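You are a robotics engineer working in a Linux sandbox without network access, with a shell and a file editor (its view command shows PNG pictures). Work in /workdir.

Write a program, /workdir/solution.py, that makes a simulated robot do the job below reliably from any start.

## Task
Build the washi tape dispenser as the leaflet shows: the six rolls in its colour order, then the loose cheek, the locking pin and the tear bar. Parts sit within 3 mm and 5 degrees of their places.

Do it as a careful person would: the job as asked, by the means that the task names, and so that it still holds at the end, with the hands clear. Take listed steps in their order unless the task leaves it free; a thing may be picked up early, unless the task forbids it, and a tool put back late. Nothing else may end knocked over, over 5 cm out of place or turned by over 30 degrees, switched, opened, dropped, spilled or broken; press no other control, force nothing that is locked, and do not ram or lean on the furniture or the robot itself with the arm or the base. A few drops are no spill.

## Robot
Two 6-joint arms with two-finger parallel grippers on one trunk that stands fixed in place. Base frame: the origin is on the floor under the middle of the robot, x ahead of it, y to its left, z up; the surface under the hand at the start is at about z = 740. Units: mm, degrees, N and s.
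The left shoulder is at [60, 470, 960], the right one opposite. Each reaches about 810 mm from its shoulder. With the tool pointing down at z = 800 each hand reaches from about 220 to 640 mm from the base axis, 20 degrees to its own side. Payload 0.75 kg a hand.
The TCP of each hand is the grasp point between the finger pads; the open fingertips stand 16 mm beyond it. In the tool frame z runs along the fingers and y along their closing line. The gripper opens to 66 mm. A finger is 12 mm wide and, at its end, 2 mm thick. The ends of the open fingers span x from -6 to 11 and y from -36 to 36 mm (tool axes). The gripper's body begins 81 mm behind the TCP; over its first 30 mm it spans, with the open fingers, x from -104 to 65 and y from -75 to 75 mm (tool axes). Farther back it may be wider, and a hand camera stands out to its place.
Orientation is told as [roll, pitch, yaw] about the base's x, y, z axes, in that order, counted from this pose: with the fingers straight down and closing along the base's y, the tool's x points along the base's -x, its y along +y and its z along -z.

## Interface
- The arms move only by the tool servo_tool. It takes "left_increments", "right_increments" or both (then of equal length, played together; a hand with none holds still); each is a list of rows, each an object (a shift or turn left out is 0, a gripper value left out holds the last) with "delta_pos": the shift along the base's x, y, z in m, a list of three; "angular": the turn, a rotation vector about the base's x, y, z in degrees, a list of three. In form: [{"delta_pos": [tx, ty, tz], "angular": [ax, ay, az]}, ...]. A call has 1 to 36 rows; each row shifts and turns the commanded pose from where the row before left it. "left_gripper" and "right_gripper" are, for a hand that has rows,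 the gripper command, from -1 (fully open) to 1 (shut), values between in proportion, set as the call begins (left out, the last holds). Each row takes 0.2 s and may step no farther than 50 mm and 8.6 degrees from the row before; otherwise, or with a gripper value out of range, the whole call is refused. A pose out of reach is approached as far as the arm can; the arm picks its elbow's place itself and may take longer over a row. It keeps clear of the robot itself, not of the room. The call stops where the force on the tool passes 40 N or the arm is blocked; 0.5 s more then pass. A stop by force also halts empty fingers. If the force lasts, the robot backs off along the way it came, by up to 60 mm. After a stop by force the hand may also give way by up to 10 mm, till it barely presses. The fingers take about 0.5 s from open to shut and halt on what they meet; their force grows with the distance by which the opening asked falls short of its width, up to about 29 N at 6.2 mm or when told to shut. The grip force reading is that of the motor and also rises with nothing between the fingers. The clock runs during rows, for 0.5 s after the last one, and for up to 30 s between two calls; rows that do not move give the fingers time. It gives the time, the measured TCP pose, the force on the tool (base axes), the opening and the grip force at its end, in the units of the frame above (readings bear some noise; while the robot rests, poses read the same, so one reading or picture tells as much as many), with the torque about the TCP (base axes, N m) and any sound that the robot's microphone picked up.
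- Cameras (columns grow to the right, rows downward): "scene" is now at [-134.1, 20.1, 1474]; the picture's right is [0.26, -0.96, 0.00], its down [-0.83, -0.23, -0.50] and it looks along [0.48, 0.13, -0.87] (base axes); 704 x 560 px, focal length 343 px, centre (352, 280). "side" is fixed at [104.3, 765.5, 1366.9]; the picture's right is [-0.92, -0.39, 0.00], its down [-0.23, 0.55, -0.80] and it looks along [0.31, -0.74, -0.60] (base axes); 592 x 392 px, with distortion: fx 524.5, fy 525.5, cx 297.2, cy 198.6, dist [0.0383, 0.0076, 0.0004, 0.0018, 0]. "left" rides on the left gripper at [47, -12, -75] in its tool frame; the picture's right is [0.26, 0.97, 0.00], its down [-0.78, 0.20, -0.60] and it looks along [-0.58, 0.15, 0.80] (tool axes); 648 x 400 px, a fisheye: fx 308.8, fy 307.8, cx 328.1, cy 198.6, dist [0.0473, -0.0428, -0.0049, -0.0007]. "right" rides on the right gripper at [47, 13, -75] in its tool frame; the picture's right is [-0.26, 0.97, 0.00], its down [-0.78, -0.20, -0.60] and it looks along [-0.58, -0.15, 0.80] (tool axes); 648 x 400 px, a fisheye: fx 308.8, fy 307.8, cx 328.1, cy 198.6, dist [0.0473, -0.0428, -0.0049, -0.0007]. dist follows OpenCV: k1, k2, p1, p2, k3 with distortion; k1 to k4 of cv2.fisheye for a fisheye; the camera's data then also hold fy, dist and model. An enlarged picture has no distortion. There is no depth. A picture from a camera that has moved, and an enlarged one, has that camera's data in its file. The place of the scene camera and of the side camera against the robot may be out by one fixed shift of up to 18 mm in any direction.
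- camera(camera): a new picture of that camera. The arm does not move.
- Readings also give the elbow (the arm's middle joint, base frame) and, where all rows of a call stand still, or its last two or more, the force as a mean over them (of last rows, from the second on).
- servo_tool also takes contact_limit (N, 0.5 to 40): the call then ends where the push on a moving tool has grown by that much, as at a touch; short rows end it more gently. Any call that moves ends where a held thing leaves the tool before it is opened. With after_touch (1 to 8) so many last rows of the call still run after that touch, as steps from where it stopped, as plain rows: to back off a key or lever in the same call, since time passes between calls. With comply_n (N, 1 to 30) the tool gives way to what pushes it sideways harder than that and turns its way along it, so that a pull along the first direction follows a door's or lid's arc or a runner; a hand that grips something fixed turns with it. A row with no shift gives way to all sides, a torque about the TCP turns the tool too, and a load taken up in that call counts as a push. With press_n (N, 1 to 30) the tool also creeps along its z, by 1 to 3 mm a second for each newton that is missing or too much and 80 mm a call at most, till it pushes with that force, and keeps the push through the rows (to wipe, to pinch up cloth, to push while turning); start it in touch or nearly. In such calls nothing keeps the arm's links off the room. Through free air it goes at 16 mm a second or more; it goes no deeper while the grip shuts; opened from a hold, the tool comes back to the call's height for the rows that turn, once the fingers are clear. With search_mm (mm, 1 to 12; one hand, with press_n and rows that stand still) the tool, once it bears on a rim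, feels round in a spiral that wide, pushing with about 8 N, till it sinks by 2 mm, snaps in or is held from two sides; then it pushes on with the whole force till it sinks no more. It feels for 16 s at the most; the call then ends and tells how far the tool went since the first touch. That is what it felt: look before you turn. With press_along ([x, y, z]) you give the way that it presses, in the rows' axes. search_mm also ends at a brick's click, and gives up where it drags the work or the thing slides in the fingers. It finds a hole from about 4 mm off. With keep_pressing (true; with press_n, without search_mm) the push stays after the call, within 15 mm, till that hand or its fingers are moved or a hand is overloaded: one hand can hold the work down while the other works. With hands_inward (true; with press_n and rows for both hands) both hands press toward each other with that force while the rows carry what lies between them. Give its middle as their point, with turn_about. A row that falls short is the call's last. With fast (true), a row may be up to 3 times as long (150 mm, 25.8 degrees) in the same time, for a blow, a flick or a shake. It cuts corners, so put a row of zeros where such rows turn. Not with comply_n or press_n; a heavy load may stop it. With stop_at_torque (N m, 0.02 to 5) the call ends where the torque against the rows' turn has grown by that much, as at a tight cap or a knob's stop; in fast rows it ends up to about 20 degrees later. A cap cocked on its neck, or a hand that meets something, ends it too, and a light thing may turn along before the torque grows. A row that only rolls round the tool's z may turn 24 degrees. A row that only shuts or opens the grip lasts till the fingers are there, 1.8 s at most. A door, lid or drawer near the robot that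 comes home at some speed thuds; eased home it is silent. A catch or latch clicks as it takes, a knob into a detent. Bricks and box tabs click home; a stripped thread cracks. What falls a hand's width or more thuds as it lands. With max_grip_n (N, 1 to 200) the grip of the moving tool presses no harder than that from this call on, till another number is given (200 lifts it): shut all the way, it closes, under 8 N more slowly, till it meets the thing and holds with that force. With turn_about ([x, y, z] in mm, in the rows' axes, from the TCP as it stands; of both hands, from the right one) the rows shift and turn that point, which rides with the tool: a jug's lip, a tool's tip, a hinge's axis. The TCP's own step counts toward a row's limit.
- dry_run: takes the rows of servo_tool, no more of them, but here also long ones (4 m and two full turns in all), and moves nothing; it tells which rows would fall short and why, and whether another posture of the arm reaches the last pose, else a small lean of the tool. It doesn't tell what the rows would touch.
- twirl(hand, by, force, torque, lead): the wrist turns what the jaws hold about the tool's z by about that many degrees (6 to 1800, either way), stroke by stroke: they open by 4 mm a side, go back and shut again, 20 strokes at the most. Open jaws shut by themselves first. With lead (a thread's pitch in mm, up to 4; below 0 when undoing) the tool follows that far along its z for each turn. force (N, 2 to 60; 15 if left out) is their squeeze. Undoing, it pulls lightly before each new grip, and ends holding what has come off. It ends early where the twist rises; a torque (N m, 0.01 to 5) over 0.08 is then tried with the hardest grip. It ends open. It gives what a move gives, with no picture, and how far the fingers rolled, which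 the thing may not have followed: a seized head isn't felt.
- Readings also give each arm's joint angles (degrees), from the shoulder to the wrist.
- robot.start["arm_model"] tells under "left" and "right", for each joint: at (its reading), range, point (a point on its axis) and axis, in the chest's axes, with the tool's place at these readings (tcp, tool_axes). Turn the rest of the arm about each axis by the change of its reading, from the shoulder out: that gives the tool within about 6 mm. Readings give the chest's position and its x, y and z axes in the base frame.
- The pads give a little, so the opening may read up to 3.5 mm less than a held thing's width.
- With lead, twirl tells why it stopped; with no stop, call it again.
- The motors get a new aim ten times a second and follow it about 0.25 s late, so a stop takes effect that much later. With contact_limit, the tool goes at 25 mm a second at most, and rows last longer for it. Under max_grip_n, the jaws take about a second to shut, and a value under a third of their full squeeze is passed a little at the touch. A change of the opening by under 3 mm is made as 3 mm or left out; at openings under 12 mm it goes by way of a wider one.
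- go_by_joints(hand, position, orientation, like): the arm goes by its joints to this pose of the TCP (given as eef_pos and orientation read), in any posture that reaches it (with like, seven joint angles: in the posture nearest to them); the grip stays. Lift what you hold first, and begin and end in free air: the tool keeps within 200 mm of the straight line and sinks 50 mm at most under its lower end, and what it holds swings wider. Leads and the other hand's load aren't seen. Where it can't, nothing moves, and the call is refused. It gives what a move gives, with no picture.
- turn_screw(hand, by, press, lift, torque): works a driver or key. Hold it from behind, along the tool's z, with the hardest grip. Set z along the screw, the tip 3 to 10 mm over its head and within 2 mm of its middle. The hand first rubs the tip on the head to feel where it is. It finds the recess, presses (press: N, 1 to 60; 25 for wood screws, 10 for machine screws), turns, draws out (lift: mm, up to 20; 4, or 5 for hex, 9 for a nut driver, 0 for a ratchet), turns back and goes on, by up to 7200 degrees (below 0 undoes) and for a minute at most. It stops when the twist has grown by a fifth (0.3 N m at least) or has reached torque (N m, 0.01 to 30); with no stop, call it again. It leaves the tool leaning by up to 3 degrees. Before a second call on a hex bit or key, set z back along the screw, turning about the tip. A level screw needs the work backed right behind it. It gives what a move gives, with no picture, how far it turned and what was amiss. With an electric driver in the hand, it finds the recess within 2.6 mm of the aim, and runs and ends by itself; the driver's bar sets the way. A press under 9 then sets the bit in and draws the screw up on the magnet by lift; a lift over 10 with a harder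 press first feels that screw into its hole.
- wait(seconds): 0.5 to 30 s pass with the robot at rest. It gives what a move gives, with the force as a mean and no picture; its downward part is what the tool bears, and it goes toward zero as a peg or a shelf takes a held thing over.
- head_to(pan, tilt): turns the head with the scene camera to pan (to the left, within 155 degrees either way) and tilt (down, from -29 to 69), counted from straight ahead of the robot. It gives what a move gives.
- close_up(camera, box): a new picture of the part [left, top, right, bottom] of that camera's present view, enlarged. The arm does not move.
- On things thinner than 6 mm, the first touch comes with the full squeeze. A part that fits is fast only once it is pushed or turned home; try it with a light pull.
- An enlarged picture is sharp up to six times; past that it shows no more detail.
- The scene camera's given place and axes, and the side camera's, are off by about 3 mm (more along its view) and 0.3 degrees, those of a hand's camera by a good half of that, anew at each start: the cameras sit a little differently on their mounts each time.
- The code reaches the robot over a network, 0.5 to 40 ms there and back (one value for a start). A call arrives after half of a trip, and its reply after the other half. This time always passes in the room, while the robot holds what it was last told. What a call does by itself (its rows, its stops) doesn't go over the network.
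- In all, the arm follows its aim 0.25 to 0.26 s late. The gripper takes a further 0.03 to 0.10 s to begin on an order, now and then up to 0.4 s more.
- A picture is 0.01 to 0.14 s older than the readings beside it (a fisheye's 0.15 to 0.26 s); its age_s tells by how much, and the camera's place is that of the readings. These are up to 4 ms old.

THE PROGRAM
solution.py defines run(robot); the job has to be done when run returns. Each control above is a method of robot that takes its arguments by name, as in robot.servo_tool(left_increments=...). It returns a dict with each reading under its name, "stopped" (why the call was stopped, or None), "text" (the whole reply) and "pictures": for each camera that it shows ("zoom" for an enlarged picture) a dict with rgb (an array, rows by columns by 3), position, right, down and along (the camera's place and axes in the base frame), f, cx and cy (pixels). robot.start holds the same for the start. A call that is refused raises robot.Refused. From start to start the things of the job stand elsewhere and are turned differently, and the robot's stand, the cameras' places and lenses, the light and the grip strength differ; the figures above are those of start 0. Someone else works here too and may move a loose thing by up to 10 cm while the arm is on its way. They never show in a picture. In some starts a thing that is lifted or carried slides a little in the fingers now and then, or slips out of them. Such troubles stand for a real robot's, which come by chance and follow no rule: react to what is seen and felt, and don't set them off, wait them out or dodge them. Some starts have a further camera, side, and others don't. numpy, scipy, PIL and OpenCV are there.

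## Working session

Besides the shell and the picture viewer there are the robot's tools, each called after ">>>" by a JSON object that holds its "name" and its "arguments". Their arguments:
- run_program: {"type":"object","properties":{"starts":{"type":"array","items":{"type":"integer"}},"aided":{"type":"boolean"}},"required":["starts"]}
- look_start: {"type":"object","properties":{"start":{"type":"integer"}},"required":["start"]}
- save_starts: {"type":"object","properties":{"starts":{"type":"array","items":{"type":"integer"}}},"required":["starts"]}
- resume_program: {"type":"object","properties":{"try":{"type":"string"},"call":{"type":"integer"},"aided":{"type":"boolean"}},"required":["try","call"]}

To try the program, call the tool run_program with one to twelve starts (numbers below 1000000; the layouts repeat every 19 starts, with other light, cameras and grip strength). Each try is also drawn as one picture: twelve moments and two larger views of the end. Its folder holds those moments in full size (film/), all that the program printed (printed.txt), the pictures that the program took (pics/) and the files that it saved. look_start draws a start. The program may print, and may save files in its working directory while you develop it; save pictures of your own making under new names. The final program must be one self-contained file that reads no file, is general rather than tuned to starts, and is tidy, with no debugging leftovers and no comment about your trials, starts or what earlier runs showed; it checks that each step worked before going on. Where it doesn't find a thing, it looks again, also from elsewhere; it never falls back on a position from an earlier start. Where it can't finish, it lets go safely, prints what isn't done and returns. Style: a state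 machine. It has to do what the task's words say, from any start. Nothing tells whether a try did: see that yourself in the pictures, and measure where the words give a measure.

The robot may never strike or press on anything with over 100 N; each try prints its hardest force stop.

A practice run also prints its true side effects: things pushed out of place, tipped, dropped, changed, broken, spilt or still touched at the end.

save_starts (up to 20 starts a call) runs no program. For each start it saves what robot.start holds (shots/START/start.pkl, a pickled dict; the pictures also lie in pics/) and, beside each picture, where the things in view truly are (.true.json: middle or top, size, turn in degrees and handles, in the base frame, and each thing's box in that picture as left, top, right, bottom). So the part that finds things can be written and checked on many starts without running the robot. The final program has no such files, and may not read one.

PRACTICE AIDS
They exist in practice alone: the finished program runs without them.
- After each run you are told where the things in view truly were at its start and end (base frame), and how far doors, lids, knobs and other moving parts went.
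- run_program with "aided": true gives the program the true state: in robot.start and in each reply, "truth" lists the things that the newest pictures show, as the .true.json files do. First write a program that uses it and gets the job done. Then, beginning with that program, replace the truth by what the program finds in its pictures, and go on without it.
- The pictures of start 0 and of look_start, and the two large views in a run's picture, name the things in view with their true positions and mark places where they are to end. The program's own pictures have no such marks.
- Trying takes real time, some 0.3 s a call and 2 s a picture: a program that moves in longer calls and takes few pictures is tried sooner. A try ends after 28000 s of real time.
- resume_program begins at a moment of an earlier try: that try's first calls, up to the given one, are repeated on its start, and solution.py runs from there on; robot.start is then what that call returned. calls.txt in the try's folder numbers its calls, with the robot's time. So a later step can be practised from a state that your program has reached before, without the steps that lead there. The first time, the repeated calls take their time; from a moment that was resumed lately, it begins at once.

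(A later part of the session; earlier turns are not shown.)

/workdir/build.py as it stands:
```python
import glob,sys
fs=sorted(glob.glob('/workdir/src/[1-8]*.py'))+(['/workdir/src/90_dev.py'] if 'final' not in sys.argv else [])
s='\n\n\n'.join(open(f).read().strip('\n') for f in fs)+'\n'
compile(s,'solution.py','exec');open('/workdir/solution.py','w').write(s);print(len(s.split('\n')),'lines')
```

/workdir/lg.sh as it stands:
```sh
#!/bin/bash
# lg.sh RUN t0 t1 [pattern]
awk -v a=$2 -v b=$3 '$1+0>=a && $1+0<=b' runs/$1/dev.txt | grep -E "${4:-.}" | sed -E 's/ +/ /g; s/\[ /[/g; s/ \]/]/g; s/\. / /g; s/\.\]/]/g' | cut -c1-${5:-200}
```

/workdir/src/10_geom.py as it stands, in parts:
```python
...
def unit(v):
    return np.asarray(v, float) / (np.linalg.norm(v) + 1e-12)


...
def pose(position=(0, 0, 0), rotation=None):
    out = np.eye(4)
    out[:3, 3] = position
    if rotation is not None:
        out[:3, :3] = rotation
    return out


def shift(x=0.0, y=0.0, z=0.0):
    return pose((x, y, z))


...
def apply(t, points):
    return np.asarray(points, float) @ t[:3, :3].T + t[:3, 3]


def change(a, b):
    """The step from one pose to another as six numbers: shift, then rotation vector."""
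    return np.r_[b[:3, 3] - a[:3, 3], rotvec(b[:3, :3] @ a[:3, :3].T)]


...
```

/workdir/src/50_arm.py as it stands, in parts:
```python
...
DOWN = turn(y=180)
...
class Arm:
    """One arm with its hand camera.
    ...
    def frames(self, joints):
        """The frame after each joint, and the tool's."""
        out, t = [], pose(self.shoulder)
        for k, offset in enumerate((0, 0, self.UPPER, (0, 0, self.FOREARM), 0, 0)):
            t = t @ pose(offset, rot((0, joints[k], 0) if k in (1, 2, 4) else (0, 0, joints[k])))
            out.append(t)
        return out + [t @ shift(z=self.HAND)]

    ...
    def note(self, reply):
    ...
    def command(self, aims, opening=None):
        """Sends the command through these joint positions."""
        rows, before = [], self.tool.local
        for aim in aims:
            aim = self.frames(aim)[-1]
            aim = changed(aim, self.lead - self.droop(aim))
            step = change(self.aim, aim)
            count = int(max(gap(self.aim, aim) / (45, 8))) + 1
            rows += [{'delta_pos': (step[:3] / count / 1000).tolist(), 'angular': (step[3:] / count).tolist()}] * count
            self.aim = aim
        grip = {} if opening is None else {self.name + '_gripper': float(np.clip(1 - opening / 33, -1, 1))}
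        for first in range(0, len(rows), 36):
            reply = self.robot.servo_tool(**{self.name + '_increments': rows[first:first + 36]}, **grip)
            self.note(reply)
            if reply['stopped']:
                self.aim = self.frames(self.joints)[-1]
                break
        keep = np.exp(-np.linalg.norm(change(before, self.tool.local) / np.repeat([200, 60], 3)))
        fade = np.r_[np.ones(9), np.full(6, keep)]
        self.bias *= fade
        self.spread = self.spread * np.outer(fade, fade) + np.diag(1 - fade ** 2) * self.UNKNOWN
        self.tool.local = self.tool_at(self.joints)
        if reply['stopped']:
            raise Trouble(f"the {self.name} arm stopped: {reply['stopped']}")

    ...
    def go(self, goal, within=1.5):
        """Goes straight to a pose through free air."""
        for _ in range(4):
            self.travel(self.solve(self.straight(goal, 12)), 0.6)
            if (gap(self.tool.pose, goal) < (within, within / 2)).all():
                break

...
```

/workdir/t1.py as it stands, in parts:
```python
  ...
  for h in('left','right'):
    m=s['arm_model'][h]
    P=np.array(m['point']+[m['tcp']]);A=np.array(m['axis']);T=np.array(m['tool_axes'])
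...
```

```bash
cd /workdir; ./lg.sh 028_start135 0 410 . 230 | grep -v "no room" | grep -v "== recover\|== resume" | head -130
```

```text
 0.0 == survey call 0
 7.2 travel left 30 miss [-1.8 0.7 -3.2 -0.3 0.6 -0] lead [1.4 -0.6 -13.4 0.3 -0.5 0]
 14.8 travel right 33 miss [-1.2 -0.1 -4.2 0.8 0.7 0.3] lead [1 0.1 -14.4 -0.7 -0.6 -0.2]
 15.9 found 1 [-0 -0 -4.5 -0 -0 -0] missing []
 15.9 == choose call 13
 15.9 inspect 2
 15.9 == draw_near blue roll call 19
 47.8 travel left 48 miss [-2.3 1.6 -1.3 -0.1 -0.9 -0.4] lead [3.2 -1.9 -12.4 0.3 0.3 0.4]
 47.8 look 3 c23 | sta 0.48/717 || grip tool [0 0 0 0 0 0] w 55.9
 47.8 TROUBLE Trouble('the stand is not where it was')
 56.5 feel True 5 [1.1 -0.8 0.9 -0.5 -0.3 -0.1] F [5.1, -5.0, -1.0]
 68.4 travel left 45 miss [0.8 -3.2 -0.6 0.1 1.2 0.2] lead [2.3 0.1 -11.8 0.5 -0.5 0.2]
 68.4 == choose blue roll call 32
 68.4 inspect 4
 68.4 found 5 [-0 -0 -4.5 -0 -0 -0] missing []
 68.4 == draw_near blue roll call 40
 86.5 travel right 46 miss [0.2 -1.7 -0.6 -1.2 -0 -0.2] lead [0.8 1.5 -13.9 0.3 -0.5 -0.1]
 86.5 look 6 c43 | sta 0.95/1410 || grip tool [3.9 2.8 1.4 -3.8 -3.7 7.7] w 55.9
 91.1 look 7 c46 | sta 0.94/1632 || grip tool [-0.6 0.6 -0.9 -0.4 -0.2 0.1] w 55.9
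 101.0 feel True 8 [0.2 0.2 0.7 0.3 -0.1 -0] F [0.9, 1.6, 1.2]
 124.4 feel True 4 [0.1 -0.2 1.1 -0.1 -0 0.1] F [3.8, 6.0, -1.8]
 135.7 travel right 42 miss [0.5 3.9 0.2 1.4 -0 0.2] lead [2.3 1.1 -13.5 -0.4 -0.5 -0.3]
 135.7 == choose blue roll call 77
 135.7 inspect 8
 135.7 == draw_near blue roll call 83
 135.7 == prepare blue roll call 84
 135.7 plan right 1.1 stand [-52.1 7 55.2] lean 10 10 cpu 0.6
 135.7 == pick blue roll call 84
 149.8 travel right 43 miss [-1.9 -0.6 -0.4 0.4 -1.1 -0.2] lead [3.7 1.7 -13.1 -0.7 0.3 0]
 149.8 look 9 c87 | blu 0.87/514 || grip tool [-1 5.6 -1.2 -0.7 -0.3 0.6] w 61.6
 152.7 look 10 c89 | blu 0.87/646 || grip tool [0.1 1 -0.2 -0.1 0 0.1] w 61.6
 161.5 feel True 7 [-0.3 -0.5 0 -0.1 0 0] F [-2.7, -0.7, 2.7]
 166.5 feel True 3 [-1 -0.1 -0.9 -0 0.3 0.2] F [-1.9, -0.6, -2.2]
 166.5 == carry blue roll call 100
 171.9 travel right 22 miss [3.4 -1.6 1.6 -0.2 -0.1 -0.1] lead [4 4 -14.1 -0.4 0.4 0]
 171.9 look 11 c102 | sta 0.98/1274 || grip [-0.1 -1 -0.3 -0 0.4 0.2] tool [-1.2 3.8 -0.5 0.2 -0.6 0.3] at [88 8.7 103.7] [0.6 0.4 -0.1] w 42.6
 171.9 == insert blue roll call 102
 178.7 feel True 5 [-0.7 -1.1 -0.1 -0.2 0.2 0.2] F [-1.5, -1.8, 0.6]
 178.7 look 12 c108 | sta 0.95/1260 || grip [-0.1 -0.5 -0.2 -0 0 0.1] tool [-0 1 -0.2 -0 -0 0] at [84 5.9 55.9] [-0.2 -0.2 0.2] w 42.6
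 185.2 feel True 5 [0.1 -0.7 -0.5 -0 0 -0] F [-4.3, -5.5, 1.7]
 185.2 look 13 c114 | sta 0.97/1499 || grip [0.5 0.6 0.1 -0 0.2 -0] tool [-0.3 0.2 0.1 -0.2 -0.2 0.1] at [46.9 7.3 55.6] [0.1 -0.1 0] w 42.6
 199.7 feel True 12 [0.3 -0.5 -1.1 -0 0.3 -0.3] F [-3.9, -6.1, 0.3]
 199.7 look 14 c127 | sta 0.89/1932 || grip [-0.1 -0.1 -0.2 0 -0.1 -0] tool [-0.7 1.6 0.4 -0.2 -0.3 -0] at [-43.1 6.8 55] [0 -0.3 -0.3] w 42.6
 202.8 feel True 2 [0.3 -0.5 -0.4 -0 0.2 -0] F [-4.3, -6.4, 0.8]
 202.8 look 15 c130 | sta 0.93/2044 || grip [-0.2 0.1 0.4 0 -0.2 -0.1] tool [-0.2 0.1 0.3 0.2 0 -0] at [-51.6 7 54.7] [-0.1 0 0] w 42.6
 202.8 == release blue roll call 130
 209.6 feel True 4 [0.7 0.8 1.8 -0 -0.1 -0.2] F [-1.9, -1.2, -2.0]
 222.3 travel right 49 miss [4.2 6.6 1 0.2 0.8 -0.2] lead [1.2 0.6 -13.6 -0.4 -0.5 0.1]
 222.3 == choose blue roll call 138
 222.3 inspect 16 blue roll [-0.3 0 0]
 222.3 == prepare yellow roll call 144
 222.3 plan left 4.8 stand [-8.1 7 55.2] lean 20 26 cpu 2.7
 222.3 == pick yellow roll call 144
 236.1 travel left 35 miss [-0.3 4 2.4 0.2 -0.1 -0.2] lead [2.5 -3.1 -13.7 0.3 -0.4 0.3]
 236.1 look 17 c147 | yel 0.90/631 || grip tool [-2.2 6.5 1.9 -1.1 1.4 2.2] w 62.1
 240.3 look 18 c149 | yel 0.87/740 || grip tool [-0.4 1.9 -0.2 -0.8 -0 -0.3] w 62.1
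 247.0 feel True 5 [-0.6 0.6 0.1 -0 -0 0] F [-1.7, 3.2, 1.7]
 252.0 feel True 3 [0 -0 -0.1 0 -0 0] F [1.2, -0.9, -2.9]
 252.0 == carry yellow roll call 158
 261.7 travel left 40 miss [-0.2 1.7 -5.8 1 0 0.1] lead [3.5 -6.9 -9.5 -0.7 -0.4 0.2]
 261.7 look 19 c161 | sta 0.89/721 || grip [1 0.2 1.4 0 -5.9 0.1] tool [1.6 -1.3 -1.9 0.8 0.1 -0.1] at [88.5 9.1 92.6] [16.5 -3.8 -1.2] w 41.4
 261.7 == insert yellow roll call 161
 268.6 feel True 5 [0.5 0.1 1.1 -0.3 -0.3 0.2] F [-2.9, 7.7, 1.4]
 268.6 look 20 c167 | sta 0.83/700 || grip [-1.1 0.5 -1.4 -0 -1.2 -0.2] tool [-0.3 0.6 -0.3 -0.1 -0.4 0.1] at [84.2 7.6 58.4] [16.5 -1.8 0.4] w 41.4
 270.6 feel True 1 [-1 0.1 -0.8 -0 0 -0.2] F [-5.0, 9.6, 0.6]
 270.6 look 21 c169 | sta 0.82/715 | yel 0.96/546 || grip [0.3 0.3 -4.7 0 -3.3 0.1] tool [-0 0.2 -0 0.1 -0 -0] at [82.4 5.2 59.4] [16 -3.3 -0.7] w 40.0
 270.6 TROUBLE Trouble('the left arm cannot reach there')
 275.4 TROUBLE Trouble('the left arm cannot reach there')
 278.6 NOTE None []
 289.7 travel left 84 miss [-8.6 -253.9 -169.3 2.5 -7.9 -23.4] lead [3.7 -0.2 -5.2 -0.7 -0.2 0.8]
 289.7 inspect 22 blue roll [-0.3 0 0]
 289.7 look 23 c181 || grip [-0.4 -0.9 -0.5 0 -0.1 0.1] tool [0 0 0 0 0 0] w 40.0
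 289.7 plan left 9.4 table [460 40 761.2] lean 8 10 cpu 7.2
 289.7 == carry yellow roll call 182
 299.4 NOTE stopped in row 7 (left hand): the force on the tool passed its limit at 40 N (the readings are from after the stop); the commanded pose is now the measured one ['stops so far: 1, the hardest at 40 N', 'stopped in row 7
 299.4 TROUBLE Trouble('the left arm stopped: stopped in row 7 (left hand): the force on the tool passed its limit at 40 N (the readings are from after the stop); the commanded pose is now the measured one')
 312.3 travel left 56 miss [6.9 -0.3 11.2 -1.2 -0.2 1.1] lead [-0.5 -0 -12 0 -0.1 0.1]
 312.3 inspect 24 blue roll [-0.2 0 0]
 312.3 look 25 c193 | yel 0.96/809 || grip [3.4 -0.1 -8.4 -0 1.6 0.1] tool [0 0 0 0 0 0] w 38.2
 312.3 == finish yellow roll call 193
 394.6 NOTE stopped in row 3 (left hand): the force on the tool passed its limit at 41 N (the readings are from after the stop); the commanded pose is now the measured one ['stops so far: 2, the hardest at 41 N', 'stopped in row 3
 401.6 feel True 5 [0.1 1.6 -0.4 0.3 -0.2 0.1] F [1.6, 0.1, -3.7]
 403.2 left bias [0.4 -0.6 0.8 -1.8 -0.2 -0.6 1.1 3.2 1.3]
 403.2 right bias [1 0.2 -0.3 -4.6 0 -5.8 -1.7 6.6 -0.9]
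```

View /workdir/runs/028_start135/film.png

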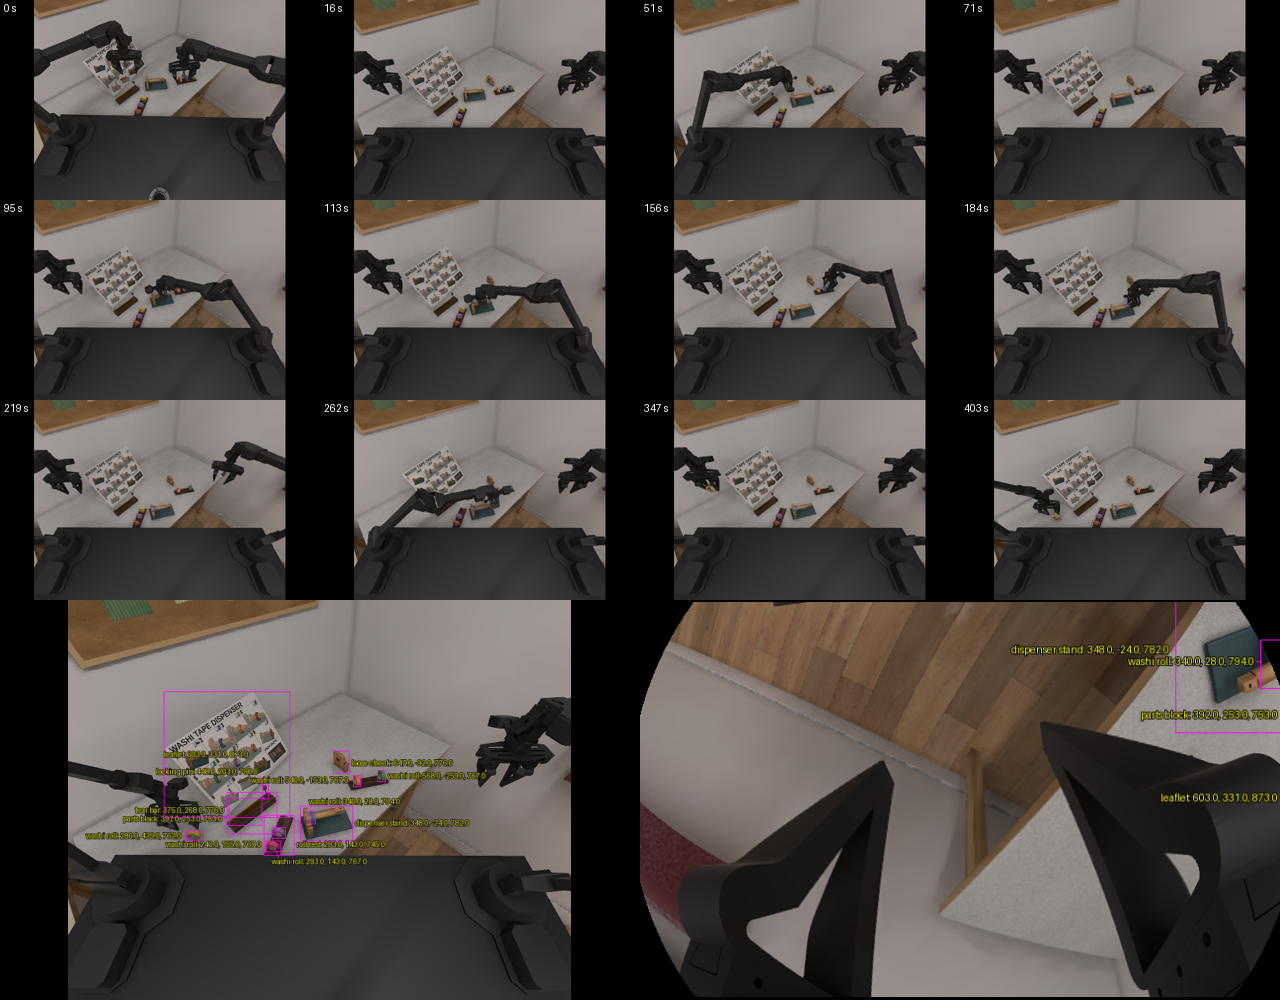

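```bash
cd /workdir && sed -n 168,196p runs/028_start135/calls.txt | tr '\n' ';'; python3 - <<'E'
import pickle,numpy as np
np.set_printoptions(precision=1,suppress=True,linewidth=200)
for m in pickle.load(open('runs/028_start135/moves.pkl','rb')):
    if 255<m[1]<315: print(m[0],m[1],m[2],m[3],m[4],m[8])
E
cat > solution.py <<'E'
def run(robot):
    print(robot.start['text'])
E
```

```text
168 270.6 s servo_tool;169 271.1 s close_up;170 273.1 s servo_tool;171 274.3 s servo_tool;172 275.4 s servo_tool;173 278.6 s servo_tool;174 286.4 s servo_tool;175 289.7 s servo_tool;176 289.8 s close_up;177 290.3 s close_up;178 290.6 s close_up;179 291.0 s close_up;180 291.3 s close_up;181 292.5 s close_up;182 295.6 s close_up;183 299.4 s servo_tool;184 307.3 s servo_tool;185 312.3 s servo_tool;186 312.3 s close_up;187 312.6 s close_up;188 312.9 s close_up;189 314.2 s close_up;190 314.5 s close_up;191 314.9 s close_up;192 315.2 s close_up;193 316.3 s close_up;194 347.4 s servo_tool;195 348.6 s servo_tool;196 349.8 s servo_tool;left 261.7 [-56.7  29.5 108.3  30.9  31.1 -65.5] [-65.5  57.3  42.   15.9  58.9   8.2] [-65.6  58.   41.5  16.3  59.5   8.1] 40
left 264.0 [-65.6  58.   41.5  16.3  59.5   8.1] [-65.7  59.3  40.6  16.5  60.2   7.7] [-65.7  59.4  40.1  16.7  60.4   7.5] 1
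left 265.2 [-65.7  59.4  40.1  16.7  60.4   7.5] [-65.7  60.7  39.4  16.6  61.    7.3] [-65.8  60.2  40.   16.6  60.4   7. ] 1
left 266.3 [-65.8  60.2  40.   16.6  60.4   7. ] [-65.7  60.7  39.4  16.6  61.    7.4] [-65.7  60.6  39.5  16.6  60.8   7.7] 1
left 267.4 [-65.7  60.6  39.5  16.6  60.8   7.7] [-65.8  62.1  38.1  16.6  61.9   7. ] [-65.8  62.6  37.4  16.6  62.3   7. ] 1
left 268.6 [-65.8  62.6  37.4  16.6  62.3   7. ] [-65.9  63.7  36.6  16.7  62.8   6.7] [-65.9  63.2  37.4  17.   62.2   6.3] 1
left 270.6 [-65.9  63.2  37.4  17.   62.2   6.3] [-65.9  65.8  32.3  16.1  66.4   7.7] [-65.9  65.5  33.   16.1  65.8   7.8] 1
left 273.1 [-65.9  65.5  33.   16.1  65.8   7.8] [-65.9  66.2  30.6  16.   68.    8.1] [-65.9  65.9  31.2  16.   67.4   8. ] 1
left 274.3 [-65.9  65.9  31.2  16.   67.4   8. ] [-65.9  67.1  27.8  15.9  70.3   8.6] [-66.   66.7  28.4  16.   69.8   8.4] 1
left 275.4 [-66.   66.7  28.4  16.   69.8   8.4] [-66.   68.3  24.3  15.8  72.9   9.1] [-66.   67.9  25.2  16.   72.3   9. ] 1
left 289.7 [-66.   67.9  25.2  16.   72.3   9. ] [ -6.  -23.5 118.9   1.5  84.8  -5.1] [-55.9   9.8 119.1  11.2  47.6 -37.6] 84
left 312.3 [-67.9  39.3  91.3  19.6  44.4 -41.8] [ -6.2 -23.6 119.1   1.8  84.5  -5.2] [ -5.1 -22.7 116.2   0.6  86.1  -5.1] 56
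```

>>> {"name": "resume_program", "arguments": {"try": "028_start135", "call": 173}}

```text
start 135: the program ran to its end; ended at 279 s after 0 calls; force stops 0; side effects: dispenser yellow is still touched; picture: runs/029_start135/film.png
truly, at the start (base frame, mm): dispenser stand middle [497.0, 44.0, 782.0], turned -81.0 degrees; washi roll middle [556.0, -206.0, 767.0], turned -75.0 degrees; washi roll middle [347.0, 129.0, 767.0], turned -14.0 degrees; washi roll middle [240.0, 155.0, 767.0], turned -14.0 degrees; washi roll middle [570.0, -259.0, 767.0], turned -75.0 degrees; washi roll middle [293.0, 142.0, 767.0], turned -14.0 degrees; washi roll middle [541.0, -153.0, 767.0], turned -75.0 degrees; loose cheek middle [647.0, -92.0, 776.0], turned -49.0 degrees; locking pin middle [448.0, 203.0, 790.0], turned -42.0 degrees; tear bar middle [375.0, 268.0, 776.0], turned -42.0 degrees; roll rest middle [293.0, 142.0, 745.0], turned -14.0 degrees; parts block middle [392.0, 253.0, 753.0], turned -42.0 degrees; roll rest middle [556.0, -206.0, 745.0], turned -75.0 degrees; leaflet middle [603.0, 331.0, 873.0], turned -31.0 degrees
truly, at the end (base frame, mm): dispenser stand middle [344.0, -15.0, 782.0], turned -75.0 degrees; washi roll middle [337.0, 37.0, 794.0], turned -165.0 degrees; washi roll middle [348.0, -55.0, 1016.0], turned 8.0 degrees; washi roll middle [240.0, 155.0, 767.0], turned 82.0 degrees; washi roll middle [568.0, -259.0, 767.0], turned -165.0 degrees; washi roll middle [293.0, 143.0, 767.0], turned 76.0 degrees; washi roll middle [540.0, -153.0, 767.0], turned -165.0 degrees; loose cheek middle [647.0, -92.0, 776.0], turned -49.0 degrees; locking pin middle [448.0, 203.0, 790.0], turned -42.0 degrees; tear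 bar middle [375.0, 268.0, 776.0], turned -42.0 degrees; roll rest middle [293.0, 143.0, 745.0], turned -13.0 degrees; roll rest middle [554.0, -206.0, 745.0], turned -75.0 degrees; parts block middle [392.0, 253.0, 753.0], turned -42.0 degrees
t: 278.6
left_eef_pos: [349.6, -61.7, 1016.1]
left_orientation: [18.8, -10.7, -79.2]
left_ft_force: [0.1, -0.6, -3.0]
left_torque: [-0.13, -0.09, -0.05]
left_gripper_width: 40.0
left_grip_force: 28.5
left_joint angles: [66.7, 52.8, 0.0, 16.1, -16.2, 96.3, -14.7]
left_elbow: [169.1, 218.1, 1094.0]
left hand out of reach, approached as far as the arm can: row 12 (row 12: the arm is stretched; short by 11.0 mm and 0.0 degrees)
right_eef_pos: [292.2, -441.9, 1032.9]
right_orientation: [4.6, 1.9, -7.4]
right_ft_force: [0.8, -0.1, -0.5]
right_torque: [0.0, -0.01, -0.01]
right_gripper_width: 53.6
right_grip_force: 0.0
right_joint angles: [2.8, -22.9, 0.0, 118.2, 4.9, 85.8, 9.8]
right_elbow: [-2.1, -473.1, 1259.9]
left joints allow a turn about the tool's z of: [160.0, -190.0]
chest position: [0.1, 0.1, 960.1]
chest axes: [[1.0, 0.0, 0.0], [0.0, 1.0, 0.0], [0.0, 0.0, 1.0]]
head pan, tilt: [0.1, 51.9]
```

```bash
cd /workdir && python3 - <<'E'
import cv2,numpy as np,glob
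fs=[glob.glob('runs/028_start135/o%03d_*.jpg'%n)[0] for n in (18,19,20,21,23,25)]
a=[cv2.resize(cv2.imread(f),(480,480)) for f in fs]
a=[np.uint8(255*(i/255.)**0.7) for i in a]
cv2.imwrite('pics/b.png',np.vstack([np.hstack(a[:3]),np.hstack(a[3:])]))
E
```

```text
(no output)
```

View /workdir/pics/b.png

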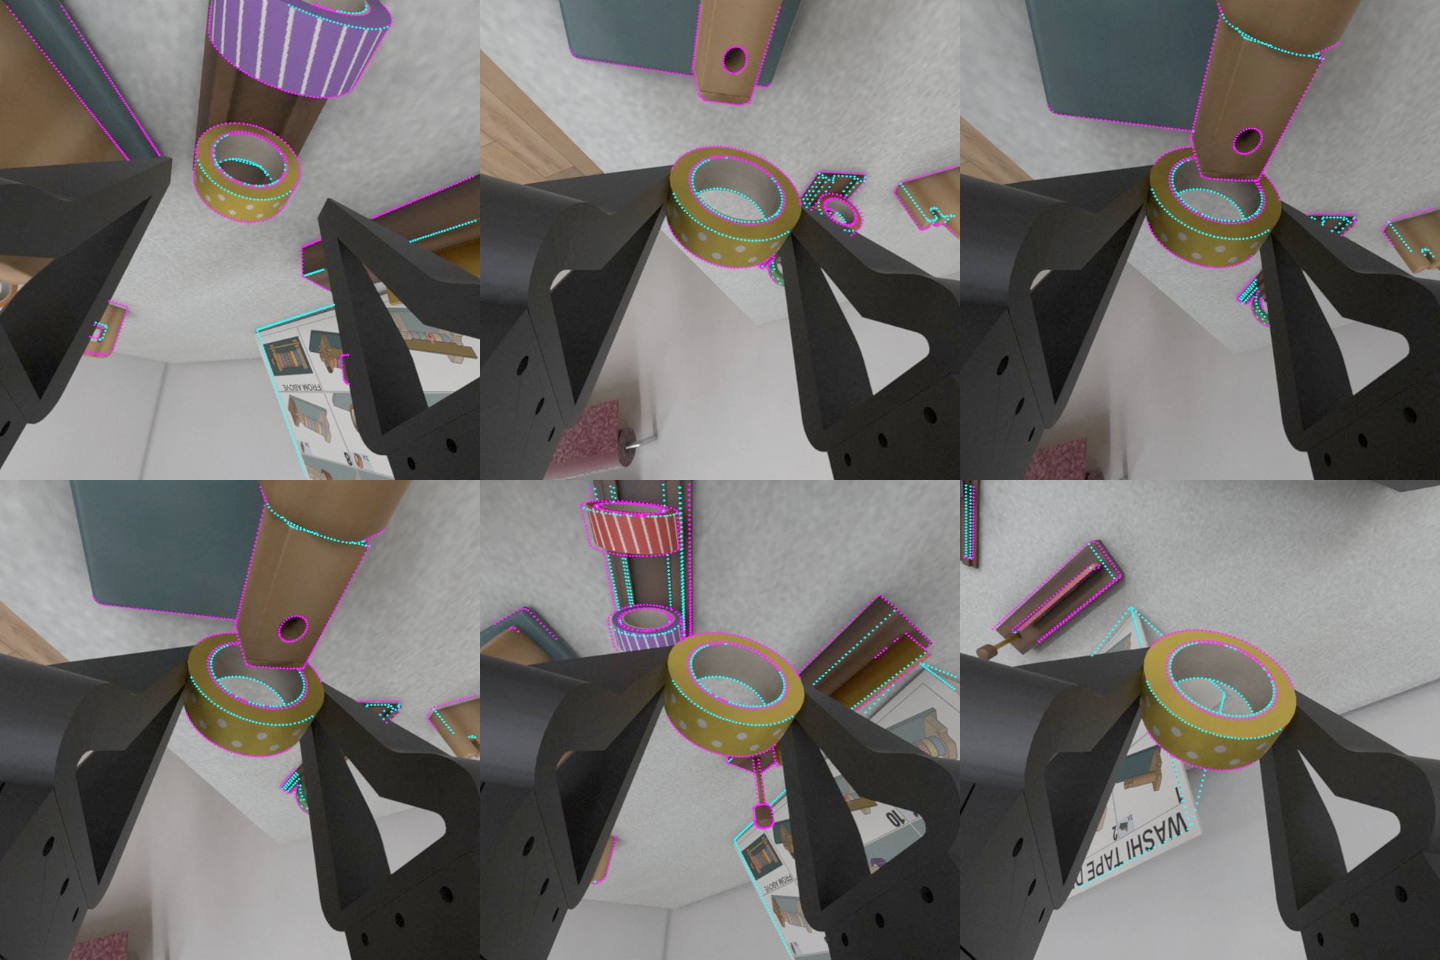

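```bash
cd /workdir && python3 build.py final >/dev/null && cat >> solution.py <<'E'

def run(robot):
    np.set_printoptions(precision=1, suppress=True)
    print([j['range'] for j in robot.start['arm_model']['left']['joints']] if 'joints' in robot.start['arm_model']['left'] else robot.start['arm_model']['left'])
    for name in ('left', 'right'):
        arm = Arm(robot, name); s = 1 if name == 'left' else -1
        arm.go(shift(380, 300 * s, 1060) @ DOWN)
        def row(d, n=1):
            r = robot.servo_tool(**{name + '_increments': [{'delta_pos': (np.array(d) / 1000).tolist()}] * n}); arm.note(r)
            arm.aim = pose(np.array(d) * n) @ arm.aim
            print('aim %.1f' % np.linalg.norm(apply(arm.aim, (0, 0, -arm.HAND)) - arm.shoulder), 'elbow %.1f' % arm.joints[2], change(arm.aim, arm.frames(arm.joints)[-1])[:3], [l for l in r['text'].split('\n') if 'reach' in l], r['stopped'])
            return 'reach' in r['text']
        u = unit((1, -0.8 * s, 0))
        while np.linalg.norm(apply(arm.aim, (0, 0, -arm.HAND)) - arm.shoulder) < 575: row(u * 15, 2)
        for k in range(20):
            if row(u * 3): break
        row(u * 10); row(-u * 20, 4); row(-u * 20, 4)
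E
```

```text
(no output)
```

>>> {"name": "run_program", "arguments": {"starts": [0]}}

```text
start 0: the program ran to its end; ended at 37 s after 35 calls; force stops 0; side effects: none; picture: runs/030_start0/film.png
truly, at the start (base frame, mm): dispenser stand middle [383.0, -12.0, 782.0], turned 162.0 degrees; washi roll middle [288.0, -195.0, 767.0], turned -67.0 degrees; washi roll middle [380.0, 260.0, 767.0], turned -74.0 degrees; washi roll middle [350.0, 366.0, 767.0], turned -74.0 degrees; washi roll middle [309.0, -246.0, 767.0], turned -67.0 degrees; washi roll middle [365.0, 313.0, 767.0], turned -74.0 degrees; washi roll middle [267.0, -144.0, 767.0], turned -67.0 degrees; loose cheek middle [549.0, -203.0, 776.0], turned -105.0 degrees; locking pin middle [532.0, 168.0, 790.0], turned -76.0 degrees; tear bar middle [507.0, 263.0, 776.0], turned -76.0 degrees; roll rest middle [288.0, -195.0, 745.0], turned -67.0 degrees; roll rest middle [365.0, 313.0, 745.0], turned -74.0 degrees; parts block middle [513.0, 241.0, 753.0], turned -76.0 degrees; leaflet middle [729.0, 47.0, 873.0], turned -83.0 degrees
truly, at the end (base frame, mm): dispenser stand middle [383.0, -12.0, 782.0], turned 162.0 degrees; washi roll middle [288.0, -195.0, 767.0], turned -67.0 degrees; washi roll middle [380.0, 260.0, 767.0], turned -74.0 degrees; washi roll middle [350.0, 366.0, 767.0], turned -74.0 degrees; washi roll middle [309.0, -246.0, 767.0], turned -67.0 degrees; washi roll middle [365.0, 313.0, 767.0], turned -74.0 degrees; washi roll middle [267.0, -144.0, 767.0], turned -67.0 degrees; loose cheek middle [549.0, -203.0, 776.0], turned -105.0 degrees; locking pin middle [532.0, 168.0, 790.0], turned -76.0 degrees; tear bar middle [507.0, 263.0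, 776.0], turned -76.0 degrees; roll rest middle [365.0, 313.0, 745.0], turned -74.0 degrees; parts block middle [513.0, 241.0, 753.0], turned -76.0 degrees; roll rest middle [288.0, -195.0, 745.0], turned -67.0 degrees
, 175.0], [-105.0, 126.0], [-175.0, 175.0]], 'point': [[60.0, 470.0, -48.0], [60.0, 470.0, 0.0], [60.0, 470.0, 0.0], [150.1, 389.6, 281.0], [299.1, 256.7, 269.5], [373.6, 190.2, 263.8], [372.8, 191.0, 159.1]], 'axis': [[0.0, 0.0, -1.0], [0.6658, 0.7461, 0.0], [0.0, 0.0, 0.0], [0.6658, 0.7461, 0.0], [-0.7449, 0.6647, 0.0573], [0.6658, 0.7461, 0.0006], [0.0076, -0.0076, 0.9999]], 'slides': [False, False, False, False, False, False, False], 'tcp': [372.1, 191.7, 64.1], 'tool_axes': [[-1.0, 0.0004, 0.0068], [0.0004, 1.0, 0.0076], [-0.0068, 0.0076, -0.9999]]}
aim 489.8 elbow 83.0 [-1.3  0.5  3.2] [] None
aim 513.3 elbow 75.0 [-1.3  0.7  3.2] [] None
aim 537.4 elbow 65.6 [-1.1  0.6  3.7] [] None
aim 562.2 elbow 54.0 [-0.7 -0.   2.5] [] None
aim 587.4 elbow 37.2 [1.3 0.1 2.1] [] None
aim 589.9 elbow 34.9 [ 1.  -0.8  1.7] [] None
aim 592.5 elbow 32.7 [ 0.5 -1.   2. ] [] None
aim 595.0 elbow 30.1 [ 0.6 -1.1  1.6] [] None
aim 597.6 elbow 26.9 [ 0.4 -0.8  1.9] [] None
aim 600.1 elbow 23.8 [ 0.4 -0.2  2.1] [] None
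aim 602.7 elbow 19.6 [0.3 0.  3.1] [] None
aim 605.3 elbow 13.6 [-0.4 -0.1  3.1] [] None
aim 607.9 elbow 13.5 [-3.2  2.1 -1.4] ['left hand out of reach, approached as far as the arm can: row 1 (row 1: the arm is stretched; short by 4.0 mm and 0.0 degrees)'] None
aim 616.5 elbow 13.0 [-10.7   8.2   0.2] ['left hand out of reach, approached as far as the arm can: row 1 (row 1: the arm is stretched; short by 10.0 mm and 0.0 degrees)'] None
aim 548.9 elbow 65.5 [ -9.5   5.2 -15.4] [] None
aim 485.2 elbow 87.5 [-9.6  5.9 -6.2] [] None
aim 490.7 elbow 82.9 [-1.7 -1.   2.3] [] None
aim 514.3 elbow 75.1 [-2.  -0.6  1.2] [] None
aim 538.4 elbow 65.4 [-1.4 -0.4  2.2] [] None
aim 563.2 elbow 54.0 [-1.1 -0.7  1.9] [] None
aim 588.4 elbow 38.1 [-1.2 -0.1  1.5] [] None
aim 590.9 elbow 35.5 [-0.6  0.   1.4] [] None
aim 593.5 elbow 32.6 [-0.5  0.1  2.1] [] None
aim 596.0 elbow 29.6 [-0.3  0.1  1.8] [] None
aim 598.6 elbow 27.1 [-0.4 -0.4  1.5] [] None
aim 601.2 elbow 22.4 [0.3 0.  2.6] [] None
aim 603.7 elbow 15.4 [0.5 0.1 4.2] [] None
aim 606.3 elbow 15.2 [-1.8 -1.6  4.2] ['right hand out of reach, approached as far as the arm can: row 1 (row 1: the arm is stretched; short by 3.0 mm and 0.0 degrees)'] None
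aim 614.9 elbow 15.7 [-9.9 -7.6  0.8] ['right hand out of reach, approached as far as the arm can: row 1 (row 1: the arm is stretched; short by 10.0 mm and 0.0 degrees)'] None
aim 547.4 elbow 65.2 [ -8.4  -3.3 -11.9] [] None
aim 483.8 elbow 86.8 [-7.  -4.  -3.7] [] None
```

```bash
cd /workdir && python3 - <<'E'
import cv2,numpy as np,glob
fs=[glob.glob('runs/028_start%d/o%03d_*.jpg'%(s,n))[0] for s in (135,131) for n in (2,3,4)]
a=[cv2.resize(cv2.imread(f),(480,440)) for f in fs]
a=[np.uint8(255*(i/255.)**0.7) for i in a]
cv2.imwrite('pics/b.png',np.vstack([np.hstack(a[:3]),np.hstack(a[3:])]))
E
./lg.sh 028_start131 0 130 . 200 | head -24; echo; ./lg.sh 028_start140 1000 1400 "look|TROUB|plan|inspect|==" 230
```

```text
 0.0 == survey call 0
 5.5 travel left 20 miss [-1.9 1.7 -4.1 -0.2 0.3 -0.2] lead [1.5 -1.3 -11.7 0.1 -0.3 0.2]
 14.6 travel right 38 miss [-2 0.2 -3.9 0.7 0.7 0.4] lead [1.6 -0.2 -16 -0.6 -0.6 -0.3]
 15.6 found 1 [-0 -0 -7.5 -0.1 -0.2 0] missing []
 15.6 == choose call 14
 15.6 inspect 2
 15.6 == draw_near blue roll call 19
 41.8 travel left 38 miss [-1.8 2.2 1.5 0.5 0.1 -0] lead [3 -3.1 -12.9 -0.2 -0.3 0.2]
 41.8 look 3 c23 | sta 0.94/1214 || grip tool [0 0 0 0 0 0] w 56.1
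 41.8 TROUBLE Trouble('the stand is not where it was')
 41.8 == recover blue roll call 23
 50.2 feel True 5 [-0.8 -0.1 -1.1 0 0.3 -0.2] F [1.2, -1.7, -1.6]
 60.7 travel left 37 miss [1 -1.7 -0.3 -0.9 0.2 -0] lead [2 -1.1 -10.5 0.2 -0.6 0.2]
 60.7 == choose blue roll call 32
 60.7 inspect 4
 60.7 found 5 [-0 -0 -7.5 -0.1 -0.2 0] missing []
 60.7 == draw_near blue roll call 39
 74.5 travel left 36 miss [-1 3.2 2.9 0.8 -0.6 0] lead [2.8 -3.7 -12.7 -0.4 -0.1 0.2]
 74.5 look 6 c42 | sta 0.96/1497 || grip tool [8.3 2.6 -3.2 0.9 2.1 -0.2] w 56.1
 77.5 look 7 c44 | sta 0.94/1651 || grip tool [0.5 -0.5 0.2 0 -0 -0.1] w 56.1
 85.2 feel True 6 [-0.6 0.6 -0.1 -0.1 0.2 -0.2] F [-2.3, 2.9, 1.2]
 116.4 feel True 8 [0.2 0.1 1.1 0 -0.1 -0] F [1.3, -2.3, -2.9]
 129.3 travel left 50 miss [0.4 -5.5 1.9 -0.7 0.4 -0.1] lead [2.6 -1 -11.2 0.1 -0.4 0]
 129.3 == choose blue roll call 80

1002.2 look 88 c652 | sta 0.91/1972 | pin 0.54/134 || grip [0.2 -0.5 -0.1 0 0.7 0] tool [0.2 -0.1 -0.2 -0 0.1 -0] at [54.7 5 56.7] [-0.4 0.9 70.1] w 11.6
1010.1 look 89 c655 | sta 0.90/1973 | pin 0.55/135 || grip [0 0.6 -0 -0 0.2 0] tool [-0 0.2 -0.1 0 -0 0] at [56 6.4 55.9] [-0.3 0.2 69.9] w 11.6
1021.3 look 90 c661 | sta 0.90/1832 | pin 0.38/86 || grip [-0.2 0.4 -0.1 -0 -0.1 0] tool [0.4 0.3 -0.3 -0.1 0 -0.1] at [56.1 6.3 33.7] [0.1 -0.1 70.1] w 11.6
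1033.6 look 91 c668 | sta 0.90/1812 | pin 0.65/100 || grip [-0.3 0 -0.1 0 -0.6 -0] tool [0.2 0.1 -0.3 -0 0.1 -0] at [55.5 6.7 33.1] [0.5 -0.2 70] w 11.6
1045.4 look 92 c675 | sta 0.90/1774 | pin 0.63/93 || grip [0.1 -0.3 0 0 -0.1 -0] tool [-0 -0.2 0 0 0.1 -0] at [55.3 6.7 33.2] [0.7 -0.1 70.2] w 11.6
1057.0 look 93 c682 | sta 0.89/1757 | pin 0.35/66 || grip [-0.2 0 -0.1 0 -0.2 -0] tool [0.3 -0.1 -0.2 0 0 0.1] at [55.2 6.7 33.2] [0.8 -0.1 70.2] w 11.6
1065.2 look 94 c685 | sta 0.90/1793 | pin 0.64/108 || grip [0.3 -0.1 0.2 -0 0.2 0] tool [-0.3 -0.1 -0 0 0.1 0] at [55.8 7 33.8] [0.1 -0.1 70.3] w 11.6
1077.0 look 95 c692 | sta 0.89/1819 | pin 0.25/50 || grip [-0.2 -0.1 -0.1 0 -0.1 -0] tool [0.2 0.2 -0.4 0 -0 -0.1] at [54.3 6.7 33] [0.4 0.3 70.5] w 11.6
1088.6 look 96 c699 | sta 0.89/1819 | pin 0.28/55 || grip [0 0 0.1 -0 -0.2 -0] tool [-0 0.1 0.1 0 -0 -0] at [54.2 6.7 33] [0.4 0.3 70.5] w 11.6
1100.2 look 97 c706 | sta 0.88/1820 | pin 0.32/38 || grip [-0 -0 0 -0 -0.2 -0] tool [-0 -0.2 -0.2 0.1 0.1 0] at [53.7 6.6 32.9] [0.4 0.3 70.5] w 11.6
1107.7 look 98 c709 | sta 0.88/1805 | pin 0.21/46 || grip [0.1 -0.2 0.1 -0 -0.1 0] tool [-0.2 -0 -0 0 0 0] at [54.8 6.9 33.7] [0.2 -0 69.8] w 11.6
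1119.5 look 99 c716 | sta 0.88/1817 | pin 0.28/47 || grip [-0.2 0.1 -0.3 0 0.6 0] tool [0.3 -0.1 0 0 -0 -0.1] at [53.3 5.7 33.2] [-0.2 0.9 70.1] w 11.6
1131.1 look 100 c723 | sta 0.88/1803 | pin 0.29/46 || grip [0.1 0.1 0 -0 0.3 0] tool [-0.3 0.2 -0.2 -0 0 0] at [52.8 5.4 32.9] [-0.2 1.3 70.3] w 11.6
1143.0 look 101 c730 | sta 0.88/1826 | pin 0.56/66 || grip [0.1 0.1 0.1 -0 -0.5 -0] tool [0 0 -0.1 0 0 0] at [53.4 6.2 32.9] [-0.1 0.7 70.3] w 11.6
1143.0 TROUBLE Trouble('the pin does not go in')
1143.0 == recover pin call 730
1175.9 == resume pin call 747
1175.9 inspect 102 blue roll [-0.5 -0 0] yellow roll [-0.7 0 -0] red roll [-0.7 -0 0] green roll [-1.4 0 -0] purple roll [-0.1 0 0] orange roll [-0.7 0 0] cheek [0.7 -0 0]
1225.0 plan left 0.0 table [437.2 218.1 739.1] lean 1 1 cpu 26.8
1225.0 == release pin call 766
1238.6 == choose pin call 772
1238.6 inspect 103 blue roll [-0.5 -0 0] yellow roll [-0.7 0 -0] red roll [-0.7 -0 0] green roll [-1.3 0 -0] purple roll [-0.1 0 -0] orange roll [-0.6 -0 0] cheek [0.9 -0 0]
1238.6 == prepare pin call 778
1238.6 plan left 7.0 stand [55.2 7 14] lean 29 56 cpu 0.0
1238.6 == pick pin call 778
1252.6 look 104 c781 | pin 0.95/320 || grip tool [0.4 -0.6 -2.1 -0.2 0.1 -0] w 44.3
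1256.3 look 105 c784 | pin 0.93/335 || grip tool [0.2 -0.2 -1.7 0.1 0.4 -0] w 44.3
1273.6 == carry pin call 798
1285.6 look 106 c802 | sta 0.89/1993 | pin 0.96/485 || grip [-0 -0.6 0.1 0 1.2 0.1] tool [1.3 -0.9 -3.3 0 0.5 -0.3] at [77.4 4.3 91.4] [1.2 2.6 -69.9] w 14.3
1285.6 == insert pin call 802
1294.5 look 107 c809 | sta 0.90/2083 | pin 0.92/349 || grip [-0 0.1 -0.2 -0 -0.2 -0] tool [-0.5 -0.1 -0.4 0.1 -0.3 -0.1] at [56.3 6.6 76.1] [-0.6 -0.4 -70.2] w 14.3
1301.1 look 108 c814 | sta 0.91/2124 | pin 0.91/353 || grip [0 0 0.2 -0 0.8 -0.3] tool [-0.2 0.2 -0.2 -0 -0.1 0] at [55.4 8.7 69.5] [0.3 0.7 -70] w 14.3
1305.5 look 109 c817 | sta 0.91/2138 | pin 0.88/337 || grip [0 -0.7 -0.1 -0 -0.2 -0] tool [0.4 0.6 -0.1 -0.3 0.2 0] at [55.2 6.2 69.2] [-0.2 0.4 -70] w 14.3
1314.5 look 110 c824 | sta 0.89/2097 | pin 0.90/340 || grip [-0.1 1 -0.1 -0 -1.5 -0.3] tool [0.3 -0.6 -0.2 0.2 0.2 -0.1] at [55.3 5.8 67.2] [-0.4 -0.8 -69.7] w 14.3
1323.5 look 111 c831 | sta 0.89/2096 | pin 0.88/312 || grip [-2.1 -0.7 0.2 -0 -1.9 -1.4] tool [-0.1 0.3 0.2 -0.1 -0 0] at [54.6 4 65.3] [-0.4 -1.9 -68.7] w 14.3
1332.0 look 112 c838 | sta 0.90/2094 | pin 0.91/310 || grip [0 -0 -0.2 -0 -1 -0.2] tool [-0.1 -0 -0.1 0 0 -0.1] at [53.5 6.1 65.1] [-0.3 -1.3 -69] w 14.3
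1337.4 look 113 c842 | sta 0.91/2063 | pin 0.90/372 || grip [0.2 0 0.1 -0 -0.6 -0.2] tool [0.4 -0.1 0.3 0 -0.1 -0] at [55.7 5.9 69.3] [-0.4 -0.7 -70] w 14.3
1347.1 look 114 c850 | sta 0.91/2044 | pin 0.87/341 || grip [-0.3 -0 -0.1 0 1 0.3] tool [-0.2 0.2 -0.5 -0.1 0.1 0.1] at [52.6 9.3 65] [0.5 1.5 -69.8] w 14.3
1355.7 look 115 c857 | sta 0.91/2082 | pin 0.85/316 || grip [1.4 -0.1 -0 0 -5 0] tool [0.1 -0.3 0.1 0 0.1 -0] at [53.6 3.6 65.5] [-2.6 -2.9 -69.6] w 14.3
1364.5 look 116 c864 | sta 0.91/2044 | pin 0.86/317 || grip [0.3 0.3 -0.1 -0 -1.1 -0] tool [0.2 -0 -0.3 -0 -0 0] at [52.9 4.4 65.1] [-2.1 -1.8 -69.6] w 14.3
1370.7 look 117 c869 | sta 0.88/2017 | pin 0.88/387 || grip [-0.3 -0.5 -0 0 -0.4 -0.2] tool [0 0.1 0.1 -0 0 0.1] at [55.3 6.9 69] [0 -0.4 -69.9] w 14.3
1377.2 look 118 c874 | sta 0.89/2049 | pin 0.89/266 || grip [-0.1 0 0.2 0 1.2 0] tool [-0.5 0.1 -0.3 -0 -0.1 -0] at [55.2 9.2 55.3] [0.7 1.1 -70] w 14.3
1381.9 look 119 c877 | sta 0.90/2069 | pin 0.88/271 || grip [0 -0.1 -0.2 0 0.3 0.4] tool [0.3 0 0.1 -0.1 0.2 -0.1] at [54.5 7.4 56.4] [0.4 0.5 -70.2] w 14.3
1389.7 look 120 c883 | sta 0.89/2047 | pin 0.84/203 || grip [-0.1 0.1 0.1 -0 -0.2 -0.2] tool [-0.3 0.1 -0.8 -0.1 -0.1 0] at [55.1 7.2 33.6] [-0.1 -0.3 -69.5] w 14.3
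1397.6 look 121 c889 | sta 0.88/1920 | pin 0.76/221 || grip [0.2 -0.2 0.1 0 -0.2 0.7] tool [0.1 -0.2 -0.5 0 0.2 -0] at [54.5 7.1 13.5] [-0.4 0.2 -70.2] w 14.3
1397.6 == release pin call 889
```

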